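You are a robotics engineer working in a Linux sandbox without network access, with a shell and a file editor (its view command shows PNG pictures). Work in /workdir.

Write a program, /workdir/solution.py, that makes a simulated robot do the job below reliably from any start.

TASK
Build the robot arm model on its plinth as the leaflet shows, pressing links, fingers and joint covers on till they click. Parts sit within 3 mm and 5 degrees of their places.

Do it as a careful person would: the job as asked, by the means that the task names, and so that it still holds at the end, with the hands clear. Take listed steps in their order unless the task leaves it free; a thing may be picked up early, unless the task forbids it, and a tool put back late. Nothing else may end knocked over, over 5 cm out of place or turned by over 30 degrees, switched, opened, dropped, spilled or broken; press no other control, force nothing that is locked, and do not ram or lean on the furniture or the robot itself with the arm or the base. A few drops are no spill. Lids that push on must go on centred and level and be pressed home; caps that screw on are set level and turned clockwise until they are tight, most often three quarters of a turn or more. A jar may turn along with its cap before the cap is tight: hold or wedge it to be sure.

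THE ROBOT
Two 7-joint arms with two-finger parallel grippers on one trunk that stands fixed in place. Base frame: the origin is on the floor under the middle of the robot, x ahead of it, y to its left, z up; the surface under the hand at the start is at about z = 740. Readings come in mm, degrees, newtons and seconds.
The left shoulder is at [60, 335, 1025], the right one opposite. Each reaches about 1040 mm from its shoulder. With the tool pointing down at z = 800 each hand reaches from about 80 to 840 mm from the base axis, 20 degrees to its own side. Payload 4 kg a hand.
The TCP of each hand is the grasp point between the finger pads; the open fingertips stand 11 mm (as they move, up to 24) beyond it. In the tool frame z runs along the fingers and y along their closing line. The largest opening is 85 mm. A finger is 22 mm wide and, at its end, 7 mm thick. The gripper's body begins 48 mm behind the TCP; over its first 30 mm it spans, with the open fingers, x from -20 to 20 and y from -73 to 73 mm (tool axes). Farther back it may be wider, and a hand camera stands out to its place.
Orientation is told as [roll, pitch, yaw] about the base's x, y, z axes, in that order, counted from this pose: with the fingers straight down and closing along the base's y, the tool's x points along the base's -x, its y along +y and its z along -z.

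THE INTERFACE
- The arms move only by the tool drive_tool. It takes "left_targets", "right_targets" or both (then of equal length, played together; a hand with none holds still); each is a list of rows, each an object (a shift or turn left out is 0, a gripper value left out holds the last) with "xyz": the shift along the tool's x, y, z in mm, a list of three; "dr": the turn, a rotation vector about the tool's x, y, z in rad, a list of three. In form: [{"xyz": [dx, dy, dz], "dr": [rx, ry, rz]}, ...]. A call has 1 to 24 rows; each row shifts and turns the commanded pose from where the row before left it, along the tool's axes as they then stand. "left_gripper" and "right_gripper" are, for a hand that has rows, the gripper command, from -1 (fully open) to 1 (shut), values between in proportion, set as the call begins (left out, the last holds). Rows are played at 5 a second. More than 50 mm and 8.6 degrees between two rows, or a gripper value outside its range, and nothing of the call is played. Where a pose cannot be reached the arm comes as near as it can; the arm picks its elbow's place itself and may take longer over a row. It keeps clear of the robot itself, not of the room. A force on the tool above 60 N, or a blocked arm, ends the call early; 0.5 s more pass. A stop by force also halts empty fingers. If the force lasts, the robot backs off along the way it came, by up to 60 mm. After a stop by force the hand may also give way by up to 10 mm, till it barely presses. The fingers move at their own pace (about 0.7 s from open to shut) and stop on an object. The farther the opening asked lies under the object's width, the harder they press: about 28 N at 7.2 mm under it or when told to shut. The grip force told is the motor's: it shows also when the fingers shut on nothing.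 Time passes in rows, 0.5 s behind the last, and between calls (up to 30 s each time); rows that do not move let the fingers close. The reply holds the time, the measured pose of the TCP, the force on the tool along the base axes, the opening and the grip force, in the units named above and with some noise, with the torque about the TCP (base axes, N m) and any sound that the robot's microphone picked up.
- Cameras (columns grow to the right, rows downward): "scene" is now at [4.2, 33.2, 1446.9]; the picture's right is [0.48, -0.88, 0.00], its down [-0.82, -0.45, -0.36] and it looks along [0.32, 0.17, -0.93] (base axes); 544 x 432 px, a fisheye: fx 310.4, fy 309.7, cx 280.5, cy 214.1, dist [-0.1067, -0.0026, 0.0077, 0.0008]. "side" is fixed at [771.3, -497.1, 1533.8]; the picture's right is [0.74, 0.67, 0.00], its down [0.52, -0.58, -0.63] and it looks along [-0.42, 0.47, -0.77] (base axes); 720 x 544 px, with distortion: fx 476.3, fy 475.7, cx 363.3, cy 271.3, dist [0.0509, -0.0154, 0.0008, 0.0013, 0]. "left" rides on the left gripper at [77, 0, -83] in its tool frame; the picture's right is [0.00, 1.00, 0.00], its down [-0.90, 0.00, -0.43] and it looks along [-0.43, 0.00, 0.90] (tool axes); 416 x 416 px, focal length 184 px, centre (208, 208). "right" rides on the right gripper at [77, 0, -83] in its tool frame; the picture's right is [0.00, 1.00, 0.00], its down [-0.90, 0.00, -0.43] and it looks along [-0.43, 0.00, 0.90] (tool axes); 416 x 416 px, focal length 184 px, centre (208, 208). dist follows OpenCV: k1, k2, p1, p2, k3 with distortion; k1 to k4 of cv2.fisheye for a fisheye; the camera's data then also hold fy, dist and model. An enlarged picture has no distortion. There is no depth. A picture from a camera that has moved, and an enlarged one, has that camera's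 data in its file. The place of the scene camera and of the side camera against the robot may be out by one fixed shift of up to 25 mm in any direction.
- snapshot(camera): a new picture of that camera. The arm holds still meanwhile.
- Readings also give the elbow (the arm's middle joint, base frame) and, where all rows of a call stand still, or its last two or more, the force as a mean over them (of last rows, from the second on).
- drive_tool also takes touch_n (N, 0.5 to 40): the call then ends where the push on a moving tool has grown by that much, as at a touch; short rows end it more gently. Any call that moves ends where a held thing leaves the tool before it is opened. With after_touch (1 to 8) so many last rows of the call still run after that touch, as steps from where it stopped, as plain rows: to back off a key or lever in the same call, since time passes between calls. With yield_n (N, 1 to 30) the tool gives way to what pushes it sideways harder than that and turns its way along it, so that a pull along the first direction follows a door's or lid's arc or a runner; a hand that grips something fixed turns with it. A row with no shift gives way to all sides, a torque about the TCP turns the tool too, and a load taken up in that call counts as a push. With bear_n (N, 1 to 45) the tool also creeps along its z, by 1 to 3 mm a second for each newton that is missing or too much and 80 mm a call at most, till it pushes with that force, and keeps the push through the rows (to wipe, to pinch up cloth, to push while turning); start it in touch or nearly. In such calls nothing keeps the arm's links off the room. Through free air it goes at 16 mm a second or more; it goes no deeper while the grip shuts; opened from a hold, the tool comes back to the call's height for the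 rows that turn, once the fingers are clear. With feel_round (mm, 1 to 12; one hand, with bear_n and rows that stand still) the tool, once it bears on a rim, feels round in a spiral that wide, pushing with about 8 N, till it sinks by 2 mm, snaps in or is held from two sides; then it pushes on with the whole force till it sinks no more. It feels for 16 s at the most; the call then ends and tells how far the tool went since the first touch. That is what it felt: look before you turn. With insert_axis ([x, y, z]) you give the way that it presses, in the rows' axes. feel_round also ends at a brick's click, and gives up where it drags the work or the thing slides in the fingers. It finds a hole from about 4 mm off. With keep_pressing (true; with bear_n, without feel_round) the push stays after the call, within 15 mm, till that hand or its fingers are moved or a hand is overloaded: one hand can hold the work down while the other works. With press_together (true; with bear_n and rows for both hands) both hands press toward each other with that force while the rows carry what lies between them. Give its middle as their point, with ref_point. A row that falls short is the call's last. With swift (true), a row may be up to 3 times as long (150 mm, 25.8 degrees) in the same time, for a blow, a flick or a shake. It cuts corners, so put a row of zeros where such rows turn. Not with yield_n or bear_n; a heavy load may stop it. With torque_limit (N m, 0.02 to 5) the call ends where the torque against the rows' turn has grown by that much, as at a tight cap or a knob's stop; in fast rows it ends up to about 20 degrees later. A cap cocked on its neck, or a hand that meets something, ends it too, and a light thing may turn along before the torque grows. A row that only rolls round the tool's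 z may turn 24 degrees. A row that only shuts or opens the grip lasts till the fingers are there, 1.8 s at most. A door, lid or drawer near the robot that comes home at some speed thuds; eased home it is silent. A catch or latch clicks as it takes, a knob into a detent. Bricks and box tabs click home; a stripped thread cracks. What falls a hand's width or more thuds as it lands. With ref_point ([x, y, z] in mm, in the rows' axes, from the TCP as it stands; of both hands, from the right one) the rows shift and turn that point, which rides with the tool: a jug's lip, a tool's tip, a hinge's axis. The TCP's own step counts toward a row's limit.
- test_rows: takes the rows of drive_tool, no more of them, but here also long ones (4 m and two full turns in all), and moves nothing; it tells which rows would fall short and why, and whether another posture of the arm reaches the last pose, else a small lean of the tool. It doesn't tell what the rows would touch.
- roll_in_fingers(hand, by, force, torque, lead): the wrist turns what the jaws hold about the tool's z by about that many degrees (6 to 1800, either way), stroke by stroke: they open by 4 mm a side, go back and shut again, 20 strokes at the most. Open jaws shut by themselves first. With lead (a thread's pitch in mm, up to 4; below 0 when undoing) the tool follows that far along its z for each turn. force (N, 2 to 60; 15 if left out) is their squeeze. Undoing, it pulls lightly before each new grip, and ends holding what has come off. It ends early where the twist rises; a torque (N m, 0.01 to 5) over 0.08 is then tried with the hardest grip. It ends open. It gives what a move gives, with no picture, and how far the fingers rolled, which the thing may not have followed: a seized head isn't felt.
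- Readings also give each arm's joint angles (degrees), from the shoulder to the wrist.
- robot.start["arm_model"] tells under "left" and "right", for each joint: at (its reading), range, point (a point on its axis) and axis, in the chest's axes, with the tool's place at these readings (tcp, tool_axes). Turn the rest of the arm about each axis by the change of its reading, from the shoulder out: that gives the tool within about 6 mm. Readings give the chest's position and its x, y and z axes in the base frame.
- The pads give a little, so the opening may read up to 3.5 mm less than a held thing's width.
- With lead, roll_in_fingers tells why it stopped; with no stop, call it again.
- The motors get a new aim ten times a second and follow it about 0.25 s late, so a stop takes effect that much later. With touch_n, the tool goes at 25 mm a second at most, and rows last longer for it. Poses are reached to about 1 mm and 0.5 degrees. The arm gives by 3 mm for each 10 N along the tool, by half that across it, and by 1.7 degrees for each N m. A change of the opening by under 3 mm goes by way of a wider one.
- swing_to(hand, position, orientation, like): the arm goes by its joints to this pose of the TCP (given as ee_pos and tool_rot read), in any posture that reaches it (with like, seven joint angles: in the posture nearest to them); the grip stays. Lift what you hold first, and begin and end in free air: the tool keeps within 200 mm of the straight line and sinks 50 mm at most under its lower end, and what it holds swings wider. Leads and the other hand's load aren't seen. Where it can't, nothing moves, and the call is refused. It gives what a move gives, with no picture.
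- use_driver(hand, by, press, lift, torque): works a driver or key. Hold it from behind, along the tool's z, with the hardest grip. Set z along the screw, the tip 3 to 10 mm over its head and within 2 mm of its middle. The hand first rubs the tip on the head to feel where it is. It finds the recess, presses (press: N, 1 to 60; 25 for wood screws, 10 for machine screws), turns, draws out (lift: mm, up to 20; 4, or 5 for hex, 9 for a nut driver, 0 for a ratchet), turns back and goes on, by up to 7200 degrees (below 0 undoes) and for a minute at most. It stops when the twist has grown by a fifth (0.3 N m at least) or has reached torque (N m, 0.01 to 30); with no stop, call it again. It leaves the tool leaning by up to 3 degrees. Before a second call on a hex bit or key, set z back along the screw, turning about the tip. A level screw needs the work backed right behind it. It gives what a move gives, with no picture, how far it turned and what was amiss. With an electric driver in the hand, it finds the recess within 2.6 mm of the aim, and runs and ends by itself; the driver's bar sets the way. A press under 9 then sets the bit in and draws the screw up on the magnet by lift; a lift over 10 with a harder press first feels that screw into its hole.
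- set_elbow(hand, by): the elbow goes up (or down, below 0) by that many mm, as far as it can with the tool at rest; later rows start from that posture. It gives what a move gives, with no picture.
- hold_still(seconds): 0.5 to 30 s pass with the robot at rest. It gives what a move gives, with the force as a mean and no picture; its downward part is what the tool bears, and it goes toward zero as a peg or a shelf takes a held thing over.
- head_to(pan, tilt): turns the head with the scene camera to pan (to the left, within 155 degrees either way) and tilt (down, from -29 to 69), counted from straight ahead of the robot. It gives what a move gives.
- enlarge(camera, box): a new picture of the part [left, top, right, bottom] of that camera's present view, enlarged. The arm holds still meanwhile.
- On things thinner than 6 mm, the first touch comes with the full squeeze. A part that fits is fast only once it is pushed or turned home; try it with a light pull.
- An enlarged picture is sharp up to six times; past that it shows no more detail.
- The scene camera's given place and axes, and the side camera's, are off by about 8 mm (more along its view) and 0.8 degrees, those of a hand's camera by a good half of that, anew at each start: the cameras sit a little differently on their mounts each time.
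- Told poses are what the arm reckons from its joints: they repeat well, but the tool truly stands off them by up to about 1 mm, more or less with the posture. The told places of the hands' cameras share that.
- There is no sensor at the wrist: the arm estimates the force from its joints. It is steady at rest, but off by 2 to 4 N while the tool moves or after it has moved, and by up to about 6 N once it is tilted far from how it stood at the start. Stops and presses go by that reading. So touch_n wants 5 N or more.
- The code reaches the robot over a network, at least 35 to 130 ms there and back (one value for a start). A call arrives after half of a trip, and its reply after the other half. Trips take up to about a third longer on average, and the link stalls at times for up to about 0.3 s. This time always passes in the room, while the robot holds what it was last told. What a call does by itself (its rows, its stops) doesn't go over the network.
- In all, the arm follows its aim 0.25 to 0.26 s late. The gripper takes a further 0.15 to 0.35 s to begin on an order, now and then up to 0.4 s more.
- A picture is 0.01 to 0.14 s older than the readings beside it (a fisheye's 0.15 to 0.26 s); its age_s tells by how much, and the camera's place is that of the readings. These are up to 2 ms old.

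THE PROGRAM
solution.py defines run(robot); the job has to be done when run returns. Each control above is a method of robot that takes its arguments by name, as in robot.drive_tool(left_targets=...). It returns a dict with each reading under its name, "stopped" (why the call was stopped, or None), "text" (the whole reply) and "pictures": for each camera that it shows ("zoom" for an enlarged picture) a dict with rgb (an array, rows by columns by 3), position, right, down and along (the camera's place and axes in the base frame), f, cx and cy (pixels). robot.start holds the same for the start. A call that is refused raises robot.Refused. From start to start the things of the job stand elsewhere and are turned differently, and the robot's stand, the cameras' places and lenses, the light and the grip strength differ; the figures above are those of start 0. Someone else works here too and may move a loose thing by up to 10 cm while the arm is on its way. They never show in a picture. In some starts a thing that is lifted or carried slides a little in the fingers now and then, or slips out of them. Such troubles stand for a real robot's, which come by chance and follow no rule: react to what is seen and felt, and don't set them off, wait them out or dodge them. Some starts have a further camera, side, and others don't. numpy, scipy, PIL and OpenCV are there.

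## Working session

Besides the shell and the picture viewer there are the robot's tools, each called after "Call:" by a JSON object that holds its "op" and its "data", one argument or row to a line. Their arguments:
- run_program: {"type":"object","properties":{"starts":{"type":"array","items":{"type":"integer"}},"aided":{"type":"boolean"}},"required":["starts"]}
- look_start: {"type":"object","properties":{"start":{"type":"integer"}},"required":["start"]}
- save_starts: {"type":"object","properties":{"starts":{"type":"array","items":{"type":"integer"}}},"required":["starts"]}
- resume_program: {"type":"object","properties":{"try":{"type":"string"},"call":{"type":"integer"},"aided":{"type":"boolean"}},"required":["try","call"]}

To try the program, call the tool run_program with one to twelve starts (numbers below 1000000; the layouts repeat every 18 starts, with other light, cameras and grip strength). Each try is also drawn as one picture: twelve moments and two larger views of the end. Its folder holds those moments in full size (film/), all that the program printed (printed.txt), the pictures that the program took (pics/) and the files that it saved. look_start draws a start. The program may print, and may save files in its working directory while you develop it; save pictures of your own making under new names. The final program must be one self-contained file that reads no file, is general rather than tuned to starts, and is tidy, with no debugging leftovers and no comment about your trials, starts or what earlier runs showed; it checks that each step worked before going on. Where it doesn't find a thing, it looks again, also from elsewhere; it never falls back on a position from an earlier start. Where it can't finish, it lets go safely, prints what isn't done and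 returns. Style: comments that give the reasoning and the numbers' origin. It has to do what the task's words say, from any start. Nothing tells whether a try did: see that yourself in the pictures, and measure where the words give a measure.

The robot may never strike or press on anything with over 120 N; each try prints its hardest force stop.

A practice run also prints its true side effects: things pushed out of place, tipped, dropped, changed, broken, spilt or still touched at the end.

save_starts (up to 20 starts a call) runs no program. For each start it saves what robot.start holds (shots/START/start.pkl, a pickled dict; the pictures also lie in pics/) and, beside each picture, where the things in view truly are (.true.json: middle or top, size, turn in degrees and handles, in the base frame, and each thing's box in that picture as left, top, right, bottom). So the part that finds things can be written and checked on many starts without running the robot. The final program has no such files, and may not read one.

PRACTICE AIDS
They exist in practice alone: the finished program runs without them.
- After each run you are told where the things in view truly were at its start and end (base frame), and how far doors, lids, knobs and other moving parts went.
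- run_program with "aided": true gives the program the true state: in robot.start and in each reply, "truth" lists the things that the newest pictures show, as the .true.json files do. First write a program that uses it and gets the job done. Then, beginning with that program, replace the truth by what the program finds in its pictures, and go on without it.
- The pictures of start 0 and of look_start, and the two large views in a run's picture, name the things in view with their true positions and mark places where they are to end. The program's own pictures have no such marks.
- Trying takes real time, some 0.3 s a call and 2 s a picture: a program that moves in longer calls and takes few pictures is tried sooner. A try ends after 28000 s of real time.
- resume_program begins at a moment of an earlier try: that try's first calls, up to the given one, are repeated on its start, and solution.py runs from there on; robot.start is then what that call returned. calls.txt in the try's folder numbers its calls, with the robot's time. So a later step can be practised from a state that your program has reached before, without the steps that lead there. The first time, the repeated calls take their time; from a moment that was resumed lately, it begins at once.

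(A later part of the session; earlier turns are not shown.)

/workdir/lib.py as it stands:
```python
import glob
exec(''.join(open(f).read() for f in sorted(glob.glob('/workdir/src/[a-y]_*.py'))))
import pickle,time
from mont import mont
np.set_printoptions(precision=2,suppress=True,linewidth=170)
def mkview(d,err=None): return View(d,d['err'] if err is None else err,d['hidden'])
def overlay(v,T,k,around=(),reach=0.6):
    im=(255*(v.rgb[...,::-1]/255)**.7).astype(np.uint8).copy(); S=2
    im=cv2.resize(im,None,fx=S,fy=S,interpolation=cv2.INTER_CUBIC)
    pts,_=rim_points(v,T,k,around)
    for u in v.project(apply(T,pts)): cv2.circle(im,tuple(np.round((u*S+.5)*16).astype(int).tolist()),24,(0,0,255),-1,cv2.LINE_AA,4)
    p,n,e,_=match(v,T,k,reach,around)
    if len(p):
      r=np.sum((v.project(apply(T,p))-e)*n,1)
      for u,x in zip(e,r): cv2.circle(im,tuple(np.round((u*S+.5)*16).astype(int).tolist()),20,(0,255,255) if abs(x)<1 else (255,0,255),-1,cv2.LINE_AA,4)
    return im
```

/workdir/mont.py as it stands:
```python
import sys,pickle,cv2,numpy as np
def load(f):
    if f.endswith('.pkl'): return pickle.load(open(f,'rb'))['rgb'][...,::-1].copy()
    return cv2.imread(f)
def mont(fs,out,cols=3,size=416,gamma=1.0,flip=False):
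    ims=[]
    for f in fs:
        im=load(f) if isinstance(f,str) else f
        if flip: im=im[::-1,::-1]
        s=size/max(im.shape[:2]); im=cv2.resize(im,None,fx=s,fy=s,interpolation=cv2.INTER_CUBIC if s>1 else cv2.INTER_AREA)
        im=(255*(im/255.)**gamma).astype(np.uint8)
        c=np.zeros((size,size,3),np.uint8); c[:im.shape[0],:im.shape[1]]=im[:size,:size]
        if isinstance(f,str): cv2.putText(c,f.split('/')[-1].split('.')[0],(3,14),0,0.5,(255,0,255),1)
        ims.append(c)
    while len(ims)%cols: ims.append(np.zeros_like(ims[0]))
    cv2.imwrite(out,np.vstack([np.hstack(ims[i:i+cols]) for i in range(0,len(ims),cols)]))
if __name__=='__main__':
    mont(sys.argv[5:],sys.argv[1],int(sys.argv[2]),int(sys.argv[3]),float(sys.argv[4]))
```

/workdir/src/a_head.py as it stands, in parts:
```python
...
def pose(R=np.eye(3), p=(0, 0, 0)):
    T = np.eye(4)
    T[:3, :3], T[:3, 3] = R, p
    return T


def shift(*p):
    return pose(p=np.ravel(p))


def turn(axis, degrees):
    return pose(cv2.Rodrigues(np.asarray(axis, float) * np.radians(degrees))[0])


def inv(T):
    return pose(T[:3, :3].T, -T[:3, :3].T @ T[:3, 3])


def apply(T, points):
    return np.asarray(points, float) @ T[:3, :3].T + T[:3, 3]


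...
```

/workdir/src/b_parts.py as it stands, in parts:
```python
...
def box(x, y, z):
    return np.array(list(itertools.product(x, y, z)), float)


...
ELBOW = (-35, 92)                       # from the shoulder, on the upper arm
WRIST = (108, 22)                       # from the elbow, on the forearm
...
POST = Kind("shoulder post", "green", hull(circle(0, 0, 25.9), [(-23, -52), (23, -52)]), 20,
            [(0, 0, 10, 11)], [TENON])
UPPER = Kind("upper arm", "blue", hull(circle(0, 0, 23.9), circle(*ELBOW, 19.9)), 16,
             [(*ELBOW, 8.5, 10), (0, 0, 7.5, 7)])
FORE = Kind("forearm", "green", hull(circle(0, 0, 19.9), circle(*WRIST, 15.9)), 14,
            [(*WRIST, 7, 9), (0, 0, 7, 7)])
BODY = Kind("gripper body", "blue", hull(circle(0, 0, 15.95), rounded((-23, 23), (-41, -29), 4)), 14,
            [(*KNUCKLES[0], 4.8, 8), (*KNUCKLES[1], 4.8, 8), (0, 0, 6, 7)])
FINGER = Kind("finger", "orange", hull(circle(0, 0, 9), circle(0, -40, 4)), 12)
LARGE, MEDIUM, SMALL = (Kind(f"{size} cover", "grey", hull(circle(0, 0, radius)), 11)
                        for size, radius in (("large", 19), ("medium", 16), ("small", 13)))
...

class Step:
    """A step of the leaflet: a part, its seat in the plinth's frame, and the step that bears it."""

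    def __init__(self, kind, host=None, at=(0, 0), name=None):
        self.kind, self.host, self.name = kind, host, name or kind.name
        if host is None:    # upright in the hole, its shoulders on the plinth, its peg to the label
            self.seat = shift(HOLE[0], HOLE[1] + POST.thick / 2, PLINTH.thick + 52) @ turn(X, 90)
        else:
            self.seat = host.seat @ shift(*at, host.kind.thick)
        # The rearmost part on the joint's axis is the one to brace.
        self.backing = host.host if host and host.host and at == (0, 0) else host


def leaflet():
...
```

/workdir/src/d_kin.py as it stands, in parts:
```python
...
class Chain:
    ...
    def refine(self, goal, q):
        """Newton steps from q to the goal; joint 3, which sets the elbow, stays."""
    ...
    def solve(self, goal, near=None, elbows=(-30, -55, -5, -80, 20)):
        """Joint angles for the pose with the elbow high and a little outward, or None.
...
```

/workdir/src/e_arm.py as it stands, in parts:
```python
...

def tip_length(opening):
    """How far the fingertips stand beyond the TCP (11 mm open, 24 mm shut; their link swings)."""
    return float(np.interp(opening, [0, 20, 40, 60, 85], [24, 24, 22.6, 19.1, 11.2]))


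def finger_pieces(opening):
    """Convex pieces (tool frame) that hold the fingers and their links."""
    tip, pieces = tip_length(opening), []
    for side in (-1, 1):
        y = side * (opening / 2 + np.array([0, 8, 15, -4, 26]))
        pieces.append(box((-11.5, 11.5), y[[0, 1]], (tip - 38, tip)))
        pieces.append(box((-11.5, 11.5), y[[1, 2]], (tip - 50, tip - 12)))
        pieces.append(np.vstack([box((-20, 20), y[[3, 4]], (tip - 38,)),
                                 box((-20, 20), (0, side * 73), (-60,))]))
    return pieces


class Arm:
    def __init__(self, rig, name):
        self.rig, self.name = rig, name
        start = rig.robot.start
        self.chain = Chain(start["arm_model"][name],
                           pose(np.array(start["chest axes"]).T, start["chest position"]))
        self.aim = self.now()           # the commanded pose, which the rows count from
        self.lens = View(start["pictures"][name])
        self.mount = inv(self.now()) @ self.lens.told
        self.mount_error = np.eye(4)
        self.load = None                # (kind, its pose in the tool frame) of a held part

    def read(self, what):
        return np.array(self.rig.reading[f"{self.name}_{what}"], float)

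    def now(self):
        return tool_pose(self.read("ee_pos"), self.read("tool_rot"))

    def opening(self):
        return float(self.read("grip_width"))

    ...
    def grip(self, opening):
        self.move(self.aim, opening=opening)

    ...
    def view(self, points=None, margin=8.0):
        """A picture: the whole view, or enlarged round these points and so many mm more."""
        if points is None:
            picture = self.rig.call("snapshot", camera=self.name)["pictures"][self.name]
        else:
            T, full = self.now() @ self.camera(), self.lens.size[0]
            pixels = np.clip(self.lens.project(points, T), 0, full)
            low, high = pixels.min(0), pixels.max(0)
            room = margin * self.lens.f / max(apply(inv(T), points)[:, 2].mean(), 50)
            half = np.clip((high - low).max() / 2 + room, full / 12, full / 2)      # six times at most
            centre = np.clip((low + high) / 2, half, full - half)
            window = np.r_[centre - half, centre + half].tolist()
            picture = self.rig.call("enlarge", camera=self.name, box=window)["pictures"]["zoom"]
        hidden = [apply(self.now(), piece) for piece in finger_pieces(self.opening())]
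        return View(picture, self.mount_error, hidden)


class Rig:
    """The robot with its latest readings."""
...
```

View /workdir/start0/pics/000_side.png

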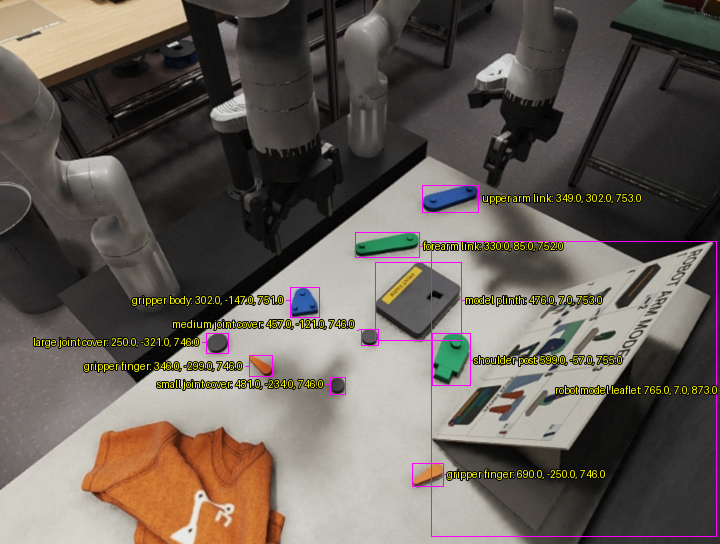

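View /workdir/tmp/scene0.png

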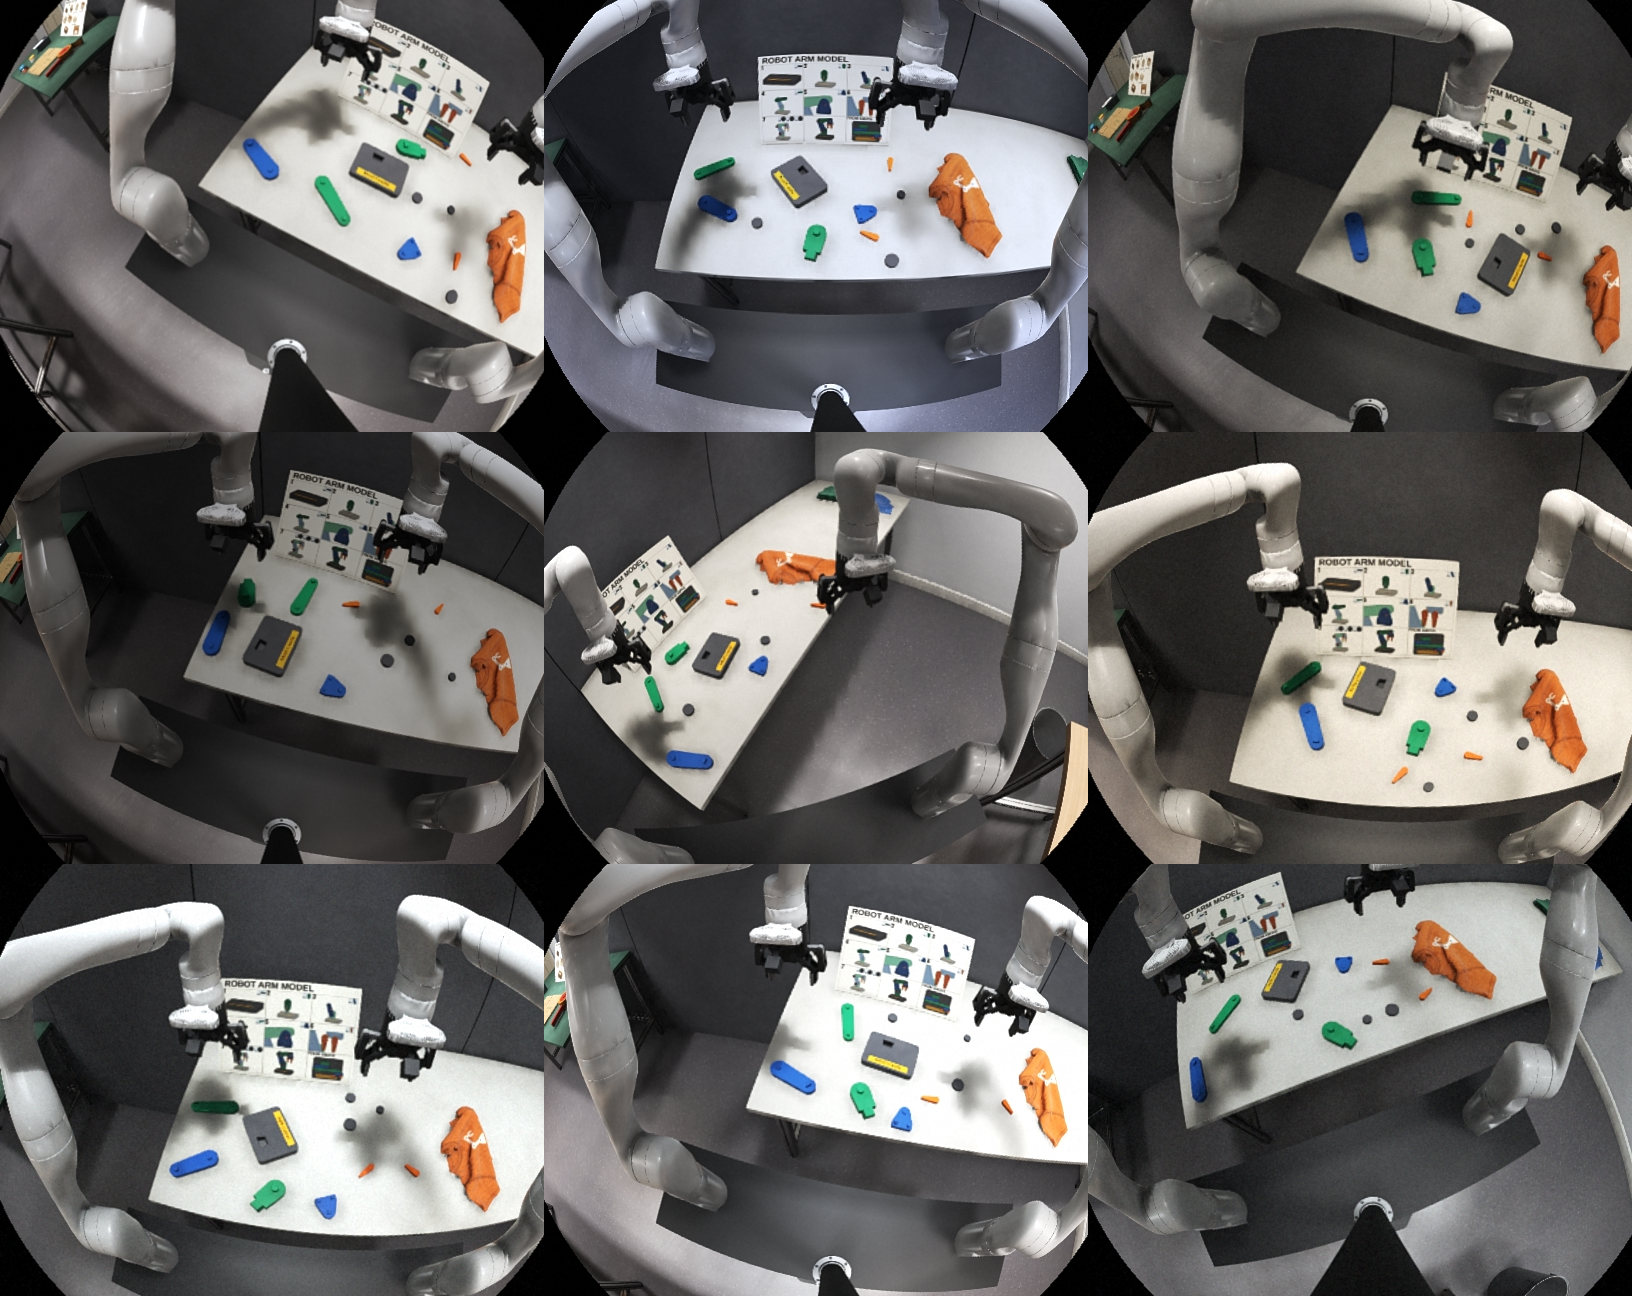

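```bash
cd /workdir; cat tmp/x.py; cat rect.py; ls pics runs/002_start0 runs/002_start0/pics runs/008_start0 shots/0 shots/0/pics; python3 -c "
import json
print(json.dumps(json.load(open('shots/0/pics/000_scene.true.json')))[:2500])"
```

```text
def look_pose(arm,target,dist,yaw,lean):
    # camera looks at the target, leaning from the vertical
    cam=shift(target)@turn(Z,yaw)@turn(Y,-lean)@pose(np.array([Y,X,-Z]).T)@shift(0,0,-dist)
    return cam@inv(arm.camera())
def run(robot):
    rig=Rig(robot); K=kit(G0); out=[]
    rig.right.go(tool_pose([380,-450,1080],[0,0,0]))
    a=rig.left
    truth=dict(label=(476,7,-89),post=(599,-57,15),upper=(349,302,-47),fore=(330,85,-136),body=(302,-147,51),finger=(346,-299,-86))
    for arm,names in ((rig.left,('label','upper','fore','body')),(rig.right,('label','post','body','finger'))):
      for n in names:
        x,y,yaw=truth[n]; k=K['plinth' if n=='label' else n]
        T=shift(x,y,740)@turn(Z,yaw)@shift(-k.middle[0],-k.middle[1],0)
        specs=[(0,0,210),(90,35,210),(180,35,210),(270,35,210),(0,35,210)]
        if n=='label': specs+=[(45,10,330),(200,0,330),(130,45,230)]
        if n=='post': specs=[(0,0,210),(50,35,210),(-50,35,210),(0,40,210),(100,20,210)]
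        for yw,lean,dist in specs:
            G=look_pose(arm,apply(T,k.middle),dist,yw,lean); q=arm.chain.solve(G)
            if q is None: print('no ik',n,yw); continue
            try:
                arm.swing(G,q); rig.call('hold_still',seconds=0.5)
            except Trouble as e: print('TROUBLE',e); continue
            print('      want q',q.round(),'err',apart(arm.now(),G))
            v=arm.view(apply(T,np.vstack(k.pieces)),12); out.append((arm.name,n,T,vd(v)))
      G=tool_pose([380,450*arm.chain.side,1080],[0,0,0]); arm.swing(G,arm.chain.solve(G))
    dump('views',out)
import pickle,cv2,numpy as np,sys
from devlib import Rz
def proj(c,P):
    v=(P-c['position'])@np.array([c['right'],c['down'],c['along']]).T
    return np.stack([c['cx']+c['f']*v[...,0]/v[...,2],c['cy']+c['f']*v[...,1]/v[...,2]],-1)
def rect(c,ctr,yaw,z,hw,hh,s=10,dz=0):
    xs=np.arange(-hw,hw,1/s);ys=np.arange(hh,-hh,-1/s)
    X,Y=np.meshgrid(xs,ys);P=np.stack([X,Y,0*X],-1)@Rz(yaw).T+[ctr[0],ctr[1],z+dz]
    u=proj(c,P).astype(np.float32)-0.5
    return cv2.remap(c['rgb'][...,::-1],u[...,0],u[...,1],cv2.INTER_CUBIC)
if __name__=='__main__':
    d='runs/003_start0/'
    for n,ctr,D in (('large',[250,-321],38),('medium',[457,-121],32),('small',[481,-234],26)):
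        c=pickle.load(open(d+n+'.pkl','rb'))
        im=rect(c,ctr,0,750.5,24,24,20); g=cv2.GaussianBlur(im.mean(2).astype(np.float32),(0,0),1.5)
        ang=np.linspace(0,2*np.pi,120,endpoint=False); cen=np.array([480.,480])
        m=(g<g[440:520,440:520].mean()+12).astype(np.uint8); nn,lab,st,ce=cv2.connectedComponentsWithStats(cv2.morphologyEx(m,cv2.MORPH_OPEN,np.ones((9,9))))
        cen=ce[lab[480,480]]
        for it in range(3):
            r=np.arange(D*10-50,D*10+50,.5); pts=[]
            for a in ang:
                p=cv2.remap(g,(cen[0]+r*np.cos(a)).astype(np.float32)[None],(cen[1]+r*np.sin(a)).astype(np.float32)[None],cv2.INTER_LINEAR)[0]
                k=np.argmax(np.gradient(p)); pts.append(cen+r[k]*np.array([np.cos(a),np.sin(a)]))
            e=cv2.fitEllipse(np.array(pts,np.float32)); cen=np.array(e[0])
        print(n,(cen-480)/20*[1,-1],np.array(e[1])/20,D,c['position'][2]-750.5)
pics:

runs/002_start0:
calls.txt
film
film.png
pics
printed.txt
solution.py

runs/002_start0/pics:
000_left.json
000_left.png
000_right.json
000_right.png
000_scene.json
000_scene.png
000_side.json
000_side.png
003_left.json
003_left.png
004_zoom.json
004_zoom.png
005_zoom.json
005_zoom.png
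006_zoom.json
006_zoom.png
007_zoom.json
007_zoom.png
008_zoom.json
008_zoom.png
009_zoom.json
009_zoom.png
010_zoom.json
010_zoom.png
014_scene.json
014_scene.png
015_zoom.json
015_zoom.png

runs/008_start0:
calls.txt
film
film.png
pics
printed.txt
solution.py
views.pkl

shots/0:
pics
start.pkl

shots/0/pics:
000_left.json
000_left.png
000_left.true.json
000_right.json
000_right.png
000_right.true.json
000_scene.json
000_scene.png
000_scene.true.json
000_side.json
000_side.png
000_side.true.json
{"time_s": 0.0, "things": [{"name": "model plinth", "centre": [476.0, 7.0, 753.0], "size": [150.0, 112.0, 26.0], "yaw": -89.0, "tilt": 0, "foot_top_z": [740.0, 766.0], "box": [348, 142, 411, 200]}, {"name": "shoulder post", "centre": [599.0, -57.0, 755.0], "size": [52.0, 98.0, 31.0], "yaw": 15.0, "tilt": 0, "foot_top_z": [740.0, 771.0], "box": [394, 138, 427, 161]}, {"name": "upper arm link", "centre": [349.0, 302.0, 753.0], "size": [79.0, 136.0, 26.0], "yaw": -47.0, "tilt": 0, "foot_top_z": [740.0, 766.0], "box": [242, 139, 279, 182]}, {"name": "forearm link", "centre": [330.0, 85.0, 752.0], "size": [144.0, 58.0, 23.0], "yaw": -136.0, "tilt": 0, "foot_top_z": [740.0, 763.0], "box": [315, 176, 351, 227]}, {"name": "gripper body", "centre": [302.0, -147.0, 751.0], "size": [54.0, 61.0, 22.0], "yaw": 51.0, "tilt": 0, "foot_top_z": [740.0, 762.0], "box": [396, 237, 423, 261]}, {"name": "gripper finger", "centre": [690.0, -250.0, 746.0], "size": [18.0, 53.0, 12.0], "yaw": -21.0, "tilt": 0, "foot_top_z": [740.0, 752.0], "box": [459, 153, 472, 167]}, {"name": "gripper finger", "centre": [346.0, -299.0, 746.0], "size": [18.0, 53.0, 12.0], "yaw": -86.0, "tilt": 0, "foot_top_z": [740.0, 752.0], "box": [453, 252, 461, 271]}, {"name": "large joint cover", "centre": [250.0, -321.0, 746.0], "size":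 [38.0, 38.0, 11.0], "yaw": 21.0, "tilt": 0, "foot_top_z": [740.0, 751.0], "box": [444, 289, 459, 305]}, {"name": "medium joint cover", "centre": [457.0, -121.0, 746.0], "size": [32.0, 32.0, 11.0], "yaw": 99.0, "tilt": 0, "foot_top_z": [740.0, 751.0], "box": [412, 192, 423, 204]}, {"name": "small joint cover", "centre": [481.0, -234.0, 746.0], "size": [26.0, 26.0, 11.0], "yaw": -62.0, "tilt": 0, "foot_top_z": [740.0, 751.0], "box": [447, 205, 455, 215]}, {"name": "robot model leaflet", "centre": [765.0, 7.0, 873.0], "size": [420.0, 193.0, 265.0], "yaw": -92.0, "tilt": 0, "foot_top_z": [740.0, 1005.0], "box": [329, 13, 505, 166]}]}
```

```bash
cd /workdir; python3 mont.py tmp/a.png 3 480 0.7 runs/002_start0/pics/00[5-9]_zoom.png runs/002_start0/pics/010_zoom.png runs/002_start0/pics/004_zoom.png runs/002_start0/pics/014_scene.png runs/002_start0/pics/015_zoom.png; python3 -c "
import pickle,numpy as np
np.set_printoptions(precision=2,suppress=True,linewidth=170)
s=pickle.load(open('shots/0/start.pkl','rb'))
print(s.keys())
for h in ('left','right'):
  m=s['arm_model'][h]
  for k,v in m.items(): print(h,k,np.array(v).tolist())
for n,p in s['pictures'].items(): print(n,{k:(v if k!='rgb' else v.shape) for k,v in p.items()})
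import json,glob
for i in range(18):
  s=pickle.load(open(f'shots/{i}/start.pkl','rb'))
  T={}
  for f in glob.glob(f'shots/{i}/pics/*.true.json'):
    for t in json.load(open(f))['things']: T[(t['name'],tuple(t['centre']) if 'centre' in t else 0)]=t
  print(i,'side' in s['pictures'],' '.join('%s(%d,%d,%d)'%(''.join(w[:2] for w in t['name'].split()[-3:]),t['centre'][0],t['centre'][1],t.get('yaw',0)) for t in T.values() if 'centre' in t), s['chest position'], s['left_ee_pos'],s['right_ee_pos'])
"
```

```text
dict_keys(['stopped', 'text', 'time', 'left_ee_pos', 'left_tool_rot', 'left_force', 'left_ft_torque', 'left_grip_width', 'left_gripper_force', 'left_joint angles', 'left_elbow', 'right_ee_pos', 'right_tool_rot', 'right_force', 'right_ft_torque', 'right_grip_width', 'right_gripper_force', 'right_joint angles', 'right_elbow', 'chest position', 'chest axes', 'head pan, tilt', 'pictures', 'arm_model'])
left at [-5.17, 30.8, -40.05, 80.23, 19.84, 76.07, 144.36]
left range [[-175.0, 175.0], [-126.0, 126.0], [-175.0, 175.0], [2.0, 145.0], [-175.0, 175.0], [-117.0, 117.0], [-175.0, 175.0]]
left point [[60.0, 330.0, -128.4], [59.5, 335.4, 0.0], [166.2, 351.4, 180.7], [270.4, 355.9, 363.5], [431.8, 232.9, 315.5], [515.3, 172.9, 290.0], [515.2, 172.8, 122.5]]
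left axis [[0.0, 0.0, -1.0], [-0.0901, 0.9959, 0.0], [0.51, 0.0462, 0.859], [0.4814, 0.8122, -0.3295], [0.7891, -0.5653, -0.2405], [0.5824, 0.8129, 0.0], [0.0001, -0.0001, -1.0]]
left slides [False, False, False, False, False, False, False]
left tcp [515.3, 172.7, -19.5]
left tool_axes [[-1.0, -0.0003, -0.0001], [-0.0003, 1.0, -0.0001], [0.0001, -0.0001, -1.0]]
right at [-33.61, 20.86, -73.16, 89.41, 19.99, 84.58, 139.58]
right range [[-175.0, 175.0], [-126.0, 126.0], [-175.0, 175.0], [2.0, 145.0], [-175.0, 175.0], [-117.0, 117.0], [-175.0, 175.0]]
right point [[60.0, -330.0, -128.4], [57.0, -334.5, 0.0], [115.9, -381.2, 196.6], [174.5, -418.0, 395.4], [328.9, -278.8, 378.1], [409.1, -210.4, 368.2], [409.1, -210.1, 200.7]]
right axis [[0.0, 0.0, 1.0], [0.5535, 0.8328, 0.0], [-0.2965, 0.1971, -0.9345], [-0.5845, 0.7364, 0.3408], [-0.7583, -0.6452, 0.0935], [-0.648, 0.7617, 0.0004], [-0.0005, -0.001, 1.0]]
right slides [False, False, False, False, False, False, False]
right tcp [409.1, -209.9, 58.7]
right tool_axes [[-1.0, 0.0005, -0.0005], [0.0005, 1.0, 0.001], [0.0005, 0.001, -1.0]]
scene {'position': array([   4.2,   33.2, 1446.9]), 'right': array([ 0.48, -0.88,  0.  ]), 'down': array([-0.82, -0.45, -0.36]), 'along': array([ 0.32,  0.17, -0.93]), 'f': 310.4, 'cx': 280.5, 'cy': 214.1, 'fy': 309.7, 'dist': array([-0.11, -0.  ,  0.01,  0.  ]), 'model': 'fisheye', 'age_s': 0.17, 'rgb': (432, 544, 3)}
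right {'position': array([ 331.8, -209.9, 1165.9]), 'right': array([0., 1., 0.]), 'down': array([ 0.9 , -0.  ,  0.43]), 'along': array([ 0.43,  0.  , -0.9 ]), 'f': 184.2, 'cx': 208.0, 'cy': 208.0, 'age_s': 0.03, 'rgb': (416, 416, 3)}
left {'position': array([ 438.1,  172.9, 1087.7]), 'right': array([-0.,  1.,  0.]), 'down': array([ 0.9 , -0.  ,  0.43]), 'along': array([ 0.43,  0.  , -0.9 ]), 'f': 184.2, 'cx': 208.0, 'cy': 208.0, 'age_s': 0.044, 'rgb': (416, 416, 3)}
side {'position': array([ 771.3, -497.1, 1533.8]), 'right': array([0.74, 0.67, 0.  ]), 'down': array([ 0.52, -0.58, -0.63]), 'along': array([-0.42,  0.47, -0.77]), 'f': 476.3, 'cx': 363.3, 'cy': 271.3, 'fy': 475.7, 'dist': array([ 0.05, -0.02,  0.  ,  0.  ,  0.  ]), 'model': 'radial', 'age_s': 0.02, 'rgb': (544, 720, 3)}
0 True mopl(476,7,-89) shpo(599,-57,15) uparli(349,302,-47) foli(330,85,-136) grbo(302,-147,51) grfi(690,-250,-21) grfi(346,-299,-86) lajoco(250,-321,21) mejoco(457,-121,99) smjoco(481,-234,-62) romole(765,7,-92) [0.1, 0.1, 1024.7] [515.3, 172.7, 1005.3] [409.2, -209.9, 1083.7]
1 True mopl(545,96,-144) shpo(352,45,-103) uparli(451,333,135) foli(603,377,-77) grbo(444,-94,-165) grfi(620,-180,-99) grfi(375,-99,156) lajoco(303,-154,-119) mejoco(409,204,-33) smjoco(507,-201,164) ort-(503,-416,0) [-0.0, -0.2, 1024.9] [473.0, 267.5, 1081.3] [440.2, -131.9, 1091.5]
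2 True mopl(422,-190,-13) shpo(366,27,-58) uparli(354,208,105) foli(549,48,-82) grbo(284,-123,-179) grfi(493,-320,-3) grfi(524,-59,97) lajoco(611,-354,173) mejoco(552,-220,-100) smjoco(450,-77,-59) romole(769,-88,-85) [-0.0, 0.1, 1024.9] [457.2, 46.5, 990.1] [464.8, -281.4, 1074.4]
3 True mopl(404,156,-7) shpo(554,282,106) uparli(402,315,-108) foli(589,115,-23) grbo(331,-24,166) grfi(687,-317,57) grfi(601,-21,-161) lajoco(448,-150,110) mejoco(532,-213,-158) smjoco(451,-364,112) romole(809,39,-96) [-0.2, -0.2, 1024.8] [483.3, 248.2, 992.1] [534.7, -97.8, 1021.3]
4 True mopl(675,89,-35) shpo(731,231,33) uparli(349,223,144) foli(594,325,-172) grbo(599,-42,-132) grfi(907,11,-40) grfi(786,-281,154) lajoco(508,203,-101) mejoco(689,-75,68) smjoco(933,-83,-24) [0.0, 0.0, 1024.7] [477.2, 259.0, 999.2] [478.0, -259.6, 1027.9]
5 True mopl(539,63,164) shpo(392,-70,-107) uparli(407,208,93) foli(563,268,129) grbo(550,-146,42) grfi(287,-28,-129) grfi(338,-218,-16) lajoco(369,-374,59) mejoco(462,-224,-162) smjoco(257,-99,-166) romole(757,30,-89) ort-(453,-516,0) [-0.0, -0.2, 1024.8] [501.1, 211.1, 1036.0] [476.1, -262.7, 1039.4]
6 True mopl(462,119,30) shpo(288,94,-128) uparli(340,304,13) foli(532,295,86) grbo(274,-55,110) grfi(386,-149,-136) grfi(394,-285,143) lajoco(528,-100,9) mejoco(623,-100,-135) smjoco(590,-192,-45) romole(768,112,-90) [-0.0, 0.1, 1024.8] [491.3, 231.9, 1016.4] [444.5, -118.0, 1071.0]
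7 True mopl(545,-38,-99) shpo(391,17,-59) uparli(416,212,138) foli(644,104,-180) grbo(362,-93,-94) grfi(458,-428,-48) grfi(434,-163,-179) lajoco(497,-249,151) mejoco(695,-31,-122) smjoco(683,-289,-157) [-0.1, 0.0, 1024.8] [499.3, 214.0, 1029.7] [487.9, -240.1, 1024.6]
8 True mopl(636,-1,146) shpo(389,-86,-55) uparli(431,335,-110) foli(615,214,119) grbo(623,-182,71) grfi(591,-290,167) grfi(429,-361,23) lajoco(412,-247,94) mejoco(501,-4,78) smjoco(408,-173,-70) ort-(553,-516,0) [-0.1, 0.0, 1024.8] [433.0, 155.1, 1060.0] [488.1, -239.0, 1058.7]
9 True mopl(558,-155,-88) shpo(415,25,-136) uparli(483,283,33) foli(720,263,94) grbo(415,-333,-170) grfi(432,-129,-58) grfi(607,121,-59) lajoco(400,-207,111) mejoco(717,-199,111) smjoco(536,-318,23) ort-(553,-516,0) romole(875,-46,-89) [-0.2, 0.0, 1024.9] [529.5, 122.4, 1004.0] [536.9, -322.9, 1004.0]
10 True mopl(575,-44,-46) shpo(401,25,52) uparli(374,239,42) foli(661,142,-160) grbo(325,-137,-26) grfi(653,-171,-89) grfi(568,-367,101) lajoco(565,-282,-74) mejoco(670,-274,48) smjoco(417,-232,-84) ort-(503,-566,0) romole(821,-138,-88) [0.1, 0.1, 1025.1] [538.2, 77.0, 1029.3] [482.7, -400.4, 1008.4]
11 True mopl(415,56,-102) shpo(340,204,-112) uparli(297,326,94) foli(516,289,-120) grbo(278,46,50) grfi(407,-137,-113) grfi(528,-105,50) lajoco(260,-109,-177) mejoco(550,94,95) smjoco(532,-253,-66) romole(773,113,-92) [0.0, -0.1, 1024.7] [545.2, 354.0, 1011.8] [532.7, -107.6, 1020.8]
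12 True mopl(483,-61,61) shpo(414,108,-104) uparli(360,310,-90) foli(642,303,-172) grbo(580,-310,-3) grfi(474,-240,26) grfi(353,-264,99) lajoco(572,121,-13) mejoco(398,-194,176) smjoco(638,-207,-110) ort-(503,-466,0) romole(794,26,-97) [0.1, 0.1, 1024.8] [454.8, 69.3, 1085.3] [466.2, -279.6, 1073.2]
13 True mopl(494,-7,-98) shpo(323,33,4) uparli(362,249,86) foli(561,242,99) grbo(357,-252,-48) grfi(612,-355,123) grfi(642,-146,12) lajoco(609,114,96) mejoco(471,-151,125) smjoco(398,-144,16) romole(839,2,-89) ort-(503,-566,0) [-0.2, 0.1, 1024.8] [523.5, 145.4, 1005.9] [481.6, -252.0, 1070.8]
14 True mopl(496,-186,-166) shpo(486,44,-76) uparli(321,209,0) foli(594,161,-84) grbo(615,31,-117) grfi(565,-342,91) grfi(495,-419,97) lajoco(639,-329,151) mejoco(326,-318,-57) smjoco(439,-310,-124) ort-(503,-616,0) [-0.1, 0.1, 1024.8] [374.4, 37.1, 1049.8] [454.9, -431.3, 1029.2]
15 True mopl(407,-139,-111) shpo(489,48,172) uparli(351,143,-76) foli(574,224,-88) grbo(544,-142,-29) grfi(607,52,-135) grfi(641,-70,124) lajoco(312,26,171) mejoco(372,-9,91) smjoco(455,-319,-115) ort-(503,-566,0) [0.2, 0.0, 1024.8] [452.6, 81.9, 1078.8] [471.9, -270.1, 1076.4]
16 True mopl(585,-13,62) shpo(346,-34,-157) uparli(376,320,126) foli(551,209,-116) grbo(527,-209,-11) grfi(575,-326,-1) grfi(364,-242,154) lajoco(345,143,162) mejoco(456,104,-40) smjoco(682,-180,54) ort-(503,-516,0) romole(830,-63,-87) [-0.1, -0.0, 1024.8] [508.6, 191.7, 1039.5] [485.3, -245.1, 998.0]
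17 True mopl(414,42,-92) shpo(276,105,-126) uparli(308,326,-97) foli(526,233,66) grbo(601,-264,143) grfi(518,-15,34) grfi(536,75,134) lajoco(415,211,-11) mejoco(377,-278,169) smjoco(490,-115,47) romole(742,81,-96) ort-(453,-516,0) [0.0, -0.1, 1025.0] [521.6, 250.3, 1036.0] [476.8, -261.4, 1049.8]
```

View /workdir/tmp/a.png

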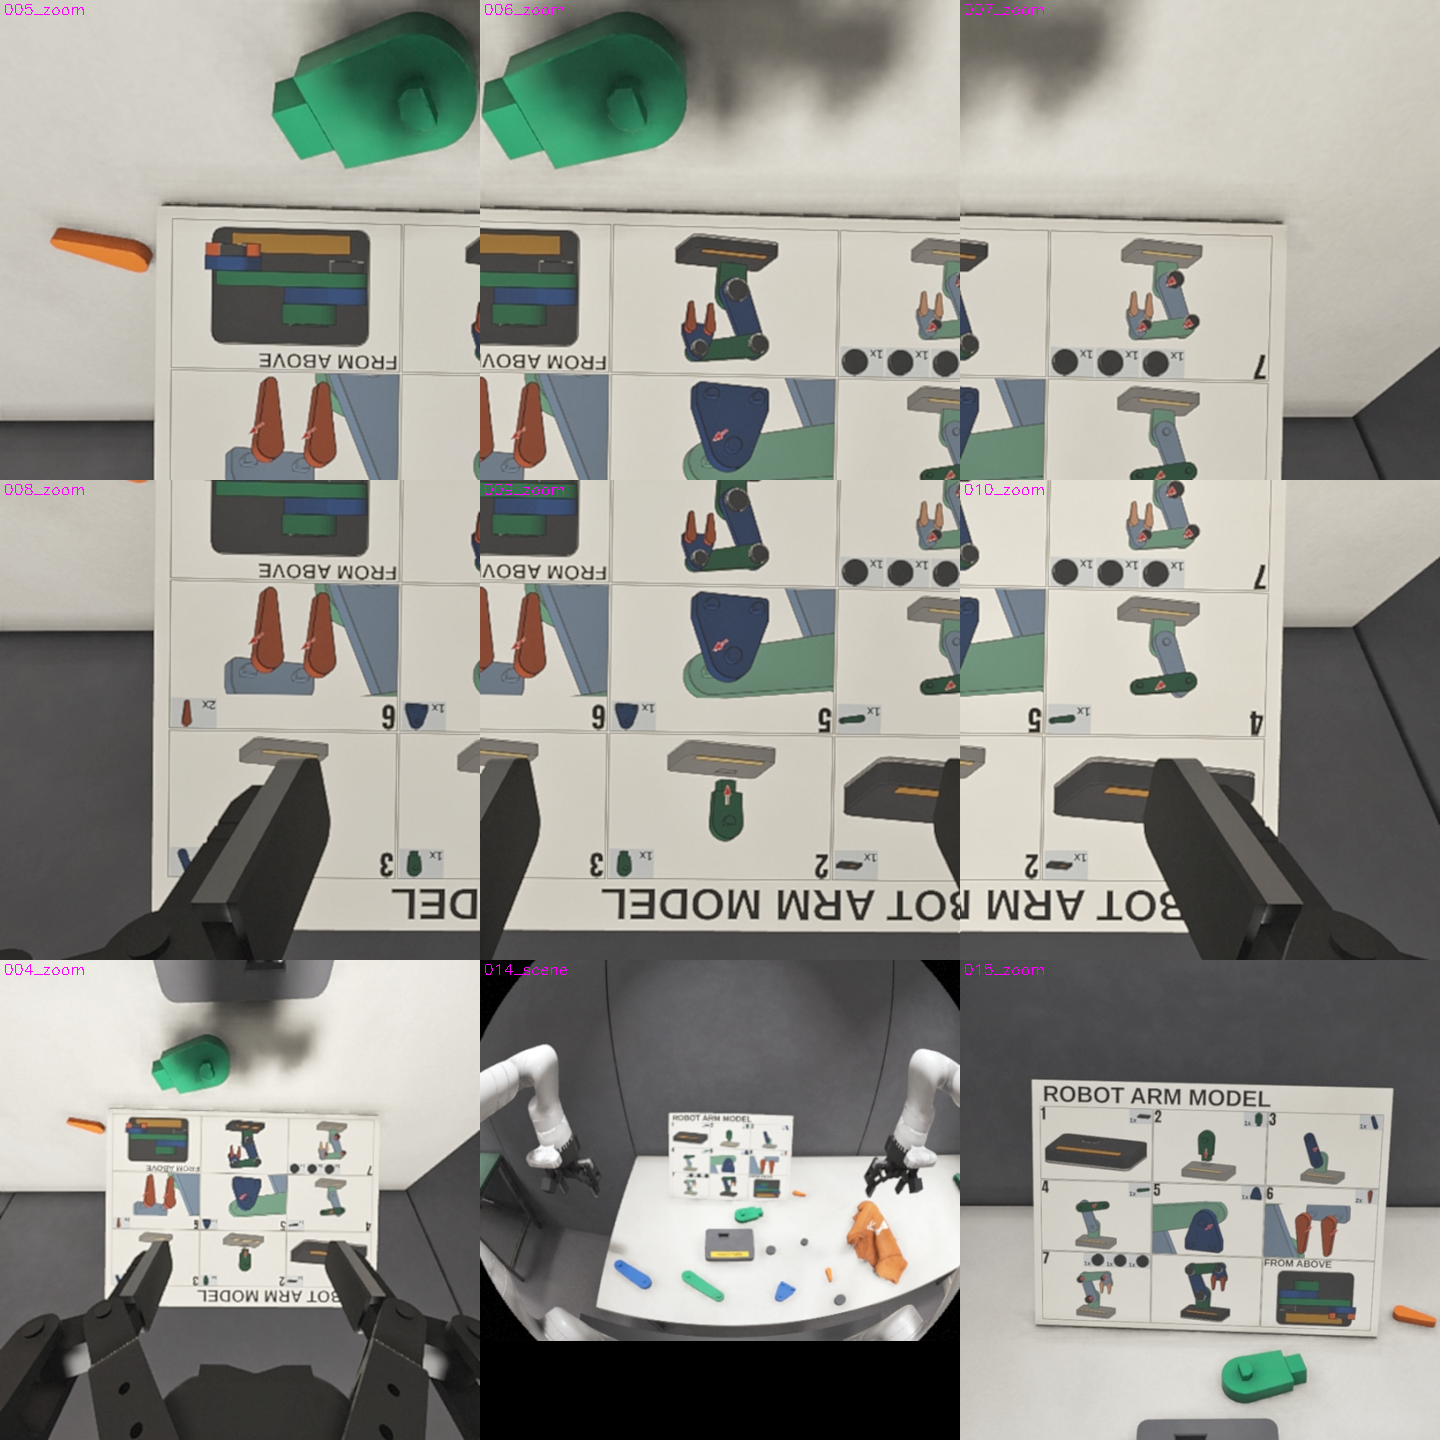

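```bash
cd /workdir; python3 - <<'E'
import re
s=open('src/e_arm.py').read()
a=s.index('def finger_pieces'); b=s.index('class Arm:')
s=s[:a]+'''def finger_boxes(opening):
    """Boxes (x, y and z ranges in the tool frame) round the pads, then round the links behind them."""
    tip, half = tip_length(opening), opening / 2
    one = np.array([((-11, 11), (half, half + 7.5), (tip - 38, tip)),
                    ((-11, 11), (half + 7, half + 15), (tip - 50, tip - 14)),
                    ((-20, 20), (half - 4, half + 30), (-48, tip - 38)),
                    ((-20, 20), (0, 73), (-78, -48))])
    other = one.copy()
    other[:, 1] = -one[:, 1, ::-1]
    return np.stack([one, other], 1).reshape(-1, 3, 2)


# The rest of the hand, as seen in pictures: the gripper's housing, the camera, the wrist's visor.
HAND = np.array([((-62, 40), (-45, 45), (-145, -70)),
                 ((0, 93), (-16, 16), (-110, -68)),
                 ((0, 88), (-47, 47), (-195, -145))], float)
LIMBS = np.array([46, 52, 55])      # radii of the wrist, the forearm and the upper arm


'''+s[b:]
s=s.replace("hidden = [apply(self.now(), piece) for piece in finger_pieces(self.opening())]","hidden = [apply(self.now(), box(*ranges)) for ranges in finger_boxes(self.opening())]")
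s=s.replace('''    def opening(self):
''','''    def joints(self):
        return self.read("joint angles")

    def opening(self):
''')
s=s.replace("self.load = None                # (kind, its pose in the tool frame) of a held part","self.load = None                # the part it holds, as a Thing in the tool frame")
open('src/e_arm.py','w').write(s)

s=open('src/b_parts.py').read()
a=s.index('class Step:')
s=s[:a]+'''class Thing:
    """A part at a pose."""

    def __init__(self, kind, T):
        self.kind, self.T = kind, T

    def middle(self):
        return apply(self.T, self.kind.middle)

    def corners(self):
        return apply(self.T, self.kind.corners)

    def pieces(self):
        return [apply(self.T, piece) for piece in self.kind.pieces]

    def points(self):
        return apply(self.T, self.kind.points)


class Hold:
    """A way to grip a lying part: where, with the camera toward which side, leaning how far.

    The lean is about the closing line, toward the camera, so the pads stay flat on the part's
    sides. G is the tool's pose in the part's frame. The fingertips end lift mm over the part's
    back: they touch neither the table nor, later, the part that it is pressed on.
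    """

    def __init__(self, kind, at, side, lean=0, width=None, lift=2.0, play=16.0):
        self.kind, self.lean = kind, lean
        across = kind.solid[0] @ turn(Z, side)[:3, 1]
        self.width = width or np.ptp(across)
        self.opening = min(self.width + play, 85)
        low_corner = 11 * np.sin(np.radians(abs(lean)))     # a pad is 22 mm wide
        self.G = (shift(*at, lift + low_corner) @ turn(Z, side) @ shift(-lean / 6, 0, 0)
                  @ turn(Y, lean) @ turn(X, 180) @ shift(0, 0, -tip_length(self.width - 2)))


def direction(v):
    return np.degrees(np.arctan2(v[1], v[0]))


# For building, a part is held at its socket, so that the push goes straight through the grip.
# The three low joints get a lean, which lifts the level arm clear of what lies on the table.
BUILD = {POST: ((0, -2), 90, 15), UPPER: ((-1, 3), direction(ELBOW), 15),
         FORE: ((4, 1), direction(WRIST), 0), BODY: ((0, -14.5), 0, 0), FINGER: ((0, -3), 90, 0),
         LARGE: ((0, 0), 90, 8), MEDIUM: ((0, 0), 90, 0), SMALL: ((0, 0), 90, 0)}


'''+s[a:]
a=open('src/e_arm.py').read()
i=a.index('def tip_length'); j=a.index('def finger_boxes')
s=s.replace('class Hold:',a[i:j]+'class Hold:')
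open('src/e_arm.py','w').write(a[:i]+a[j:])
s=s.replace('''        self.kind, self.host, self.name = kind, host, name or kind.name
''','''        self.kind, self.host, self.name = kind, host, name or kind.name
        self.hold = Hold(kind, *BUILD[kind])
''')
open('src/b_parts.py','w').write(s)
E
cat > tmp/t.py <<'E'
import sys; sys.path.insert(0,'/workdir')
from lib import *
s=pickle.load(open('shots/0/start.pkl','rb'))
class R: start=s
rig=Rig(R)
L,Rr=rig.left.chain,rig.right.chain
steps=leaflet()
def brace(step):
    J=step.seat.copy(); back=step.backing.seat
    p=apply(inv(back),J[:3,3]); p[2]=0
    return back@shift(p)@turn(Z,90)@turn(Y,-20)@shift(-11,0,-24)
for yaw in (160,170,180,190,200,210,220):
  print('yaw',yaw)
  for y in (100,50,0,-50,-100,-150):
    row=''
    for x in (350,400,450,500,550,600,650,700):
      M=shift(x,y,740)@turn(Z,yaw); bl=0;br=0; mx=0
      for st in steps:
        G=M@st.seat@st.hold.G; q=L.solve(G)
        if q is None: bl+=1; continue
        for o in (-65,65):
          k=L.refine(G@shift(0,o,-50),q)
          if k is None or np.any(k>L.range[:,1]-4) or np.any(k<L.range[:,0]+4): bl+=1; break
        if st.host:
          if Rr.solve(M@brace(st)) is None: br+=1
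      row+=' %d/%d'%(bl,br)
    print('%5d'%y,row)
M=shift(500,0,740)@turn(Z,180)
for st in steps:
  print(st.name,st.hold.width,L.solve(M@st.seat@st.hold.G), Rr.solve(M@brace(st)) if st.host else '')
E
time python3 tmp/t.py
```

```text
yaw 160
  100  0/8 0/4 0/0 0/0 2/0 6/0 8/0 9/0
   50  0/8 0/6 0/3 0/0 1/0 4/0 8/0 9/0
    0  0/8 0/6 0/4 0/0 1/0 4/0 8/0 9/0
  -50  0/8 0/6 0/4 0/0 2/0 4/0 8/0 9/0
 -100  0/8 0/4 0/4 0/0 2/0 5/0 8/0 9/0
 -150  0/6 0/4 0/4 0/0 2/0 5/0 8/0 9/0
yaw 170
  100  0/4 0/3 0/0 0/0 0/0 2/0 4/0 8/0
   50  0/4 0/4 0/0 0/0 0/0 1/0 4/0 7/0
    0  0/6 0/4 0/0 0/0 0/0 1/0 4/0 6/0
  -50  0/4 0/4 0/1 0/0 0/0 1/0 4/0 6/0
 -100  1/4 0/4 0/0 0/0 0/0 1/0 4/0 6/0
 -150  0/4 0/3 0/0 0/0 0/0 2/0 5/0 6/0
yaw 180
  100  0/3 0/0 0/0 0/0 0/0 0/0 1/0 4/0
   50  3/1 0/0 0/0 0/0 0/0 0/0 0/0 3/0
    0  4/1 2/0 0/0 0/0 0/0 0/0 0/0 3/0
  -50  4/1 2/0 0/0 0/0 0/0 0/0 0/0 3/0
 -100  4/2 2/0 0/0 0/0 0/0 0/0 0/0 4/0
 -150  4/1 2/0 0/0 0/0 0/0 0/0 0/0 4/0
yaw 190
  100  5/0 3/0 0/0 0/0 0/0 0/0 0/0 0/4
   50  7/0 4/0 2/0 0/0 0/0 0/0 0/0 0/4
    0  8/0 4/0 3/0 0/0 0/0 0/0 0/0 0/4
  -50  8/0 4/0 3/0 0/0 0/0 0/0 0/0 0/4
 -100  8/0 4/0 3/0 0/0 0/0 0/0 0/0 0/4
 -150  6/0 4/0 2/0 0/0 0/0 0/0 0/0 0/4
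yaw 200
  100  9/0 7/0 4/0 2/0 0/0 0/2 0/4 0/5
   50  9/0 8/0 5/0 3/0 0/0 0/0 0/4 0/4
    0  9/0 8/0 5/0 4/0 2/0 0/0 0/4 0/4
  -50  9/0 8/0 4/0 4/0 2/0 0/0 0/4 0/4
 -100  9/0 8/0 4/0 3/0 0/0 0/0 0/4 1/4
 -150  9/0 5/0 4/0 2/0 0/0 0/0 0/4 1/5
yaw 210
  100  9/0 9/0 8/0 5/0 3/2 2/4 0/5 0/8
   50  9/0 9/0 8/0 5/0 4/0 2/4 0/5 0/8
    0  9/0 9/0 9/0 6/0 4/0 2/4 0/4 0/8
  -50  9/0 9/0 9/0 5/0 4/0 1/4 0/4 0/8
 -100  9/0 9/0 7/0 4/0 2/0 0/4 0/4 0/8
 -150  9/0 8/0 5/0 4/0 0/0 0/4 0/7 0/8
yaw 220
  100  9/0 9/0 9/0 8/2 4/4 4/7 2/8 0/8
   50  9/0 9/0 9/0 9/0 6/4 4/5 2/8 0/8
    0  9/0 9/0 9/0 9/0 5/4 4/4 0/8 0/8
  -50  9/0 9/0 9/0 8/0 4/4 1/6 0/8 0/8
 -100  9/0 9/0 8/0 5/0 4/4 0/7 0/8 0/8
 -150  9/0 8/0 7/0 4/2 1/4 0/8 0/8 0/8
shoulder post 51.8 [-14.32  70.69 -30.    99.84 105.55 -49.07 -18.47] 
upper arm 47.779662123454926 [-16.1   71.67 -30.    93.78 -62.43  54.61 130.88] [-22.52  67.48 -30.   101.31 -62.93  48.1  154.47]
forearm 39.726350356265186 [-19.08  70.06 -30.    94.42 107.63 -66.52  54.49] [-18.82  56.97 -30.    96.42 -62.08  53.42 140.06]
gripper body 60.95 [-23.75  66.77 -30.   115.26 102.84 -63.4   83.17] [-19.16  47.67 -30.   118.11 103.31 -50.06 -23.17]
inner finger 18.0 [-26.06  70.5  -30.   110.61 107.9  -63.4   -9.74] [-16.94  53.91 -30.   114.62 102.15 -47.49 -20.15]
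outer finger 18.0 [-27.39  70.63 -30.   116.79 106.32 -61.71  -3.63] [-17.2   52.77 -30.   121.05  96.95 -46.95 -12.9 ]
small cover 26.0 [-26.3   64.42 -30.   115.75 105.25 -64.65  -9.59] [-19.16  47.67 -30.   118.11 103.31 -50.06 -23.17]
medium cover 32.0 [-20.62  70.33 -30.    93.52 -70.45  67.34 154.71] [-18.82  56.97 -30.    96.42 -62.08  53.42 140.06]
large cover 38.0 [-20.1   75.69 -30.    97.95 110.44 -56.33 -17.03] [-22.52  67.48 -30.   101.31 -62.93  48.1  154.47]
real	0m12.025s
user	0m12.017s
sys	0m0.086s
```

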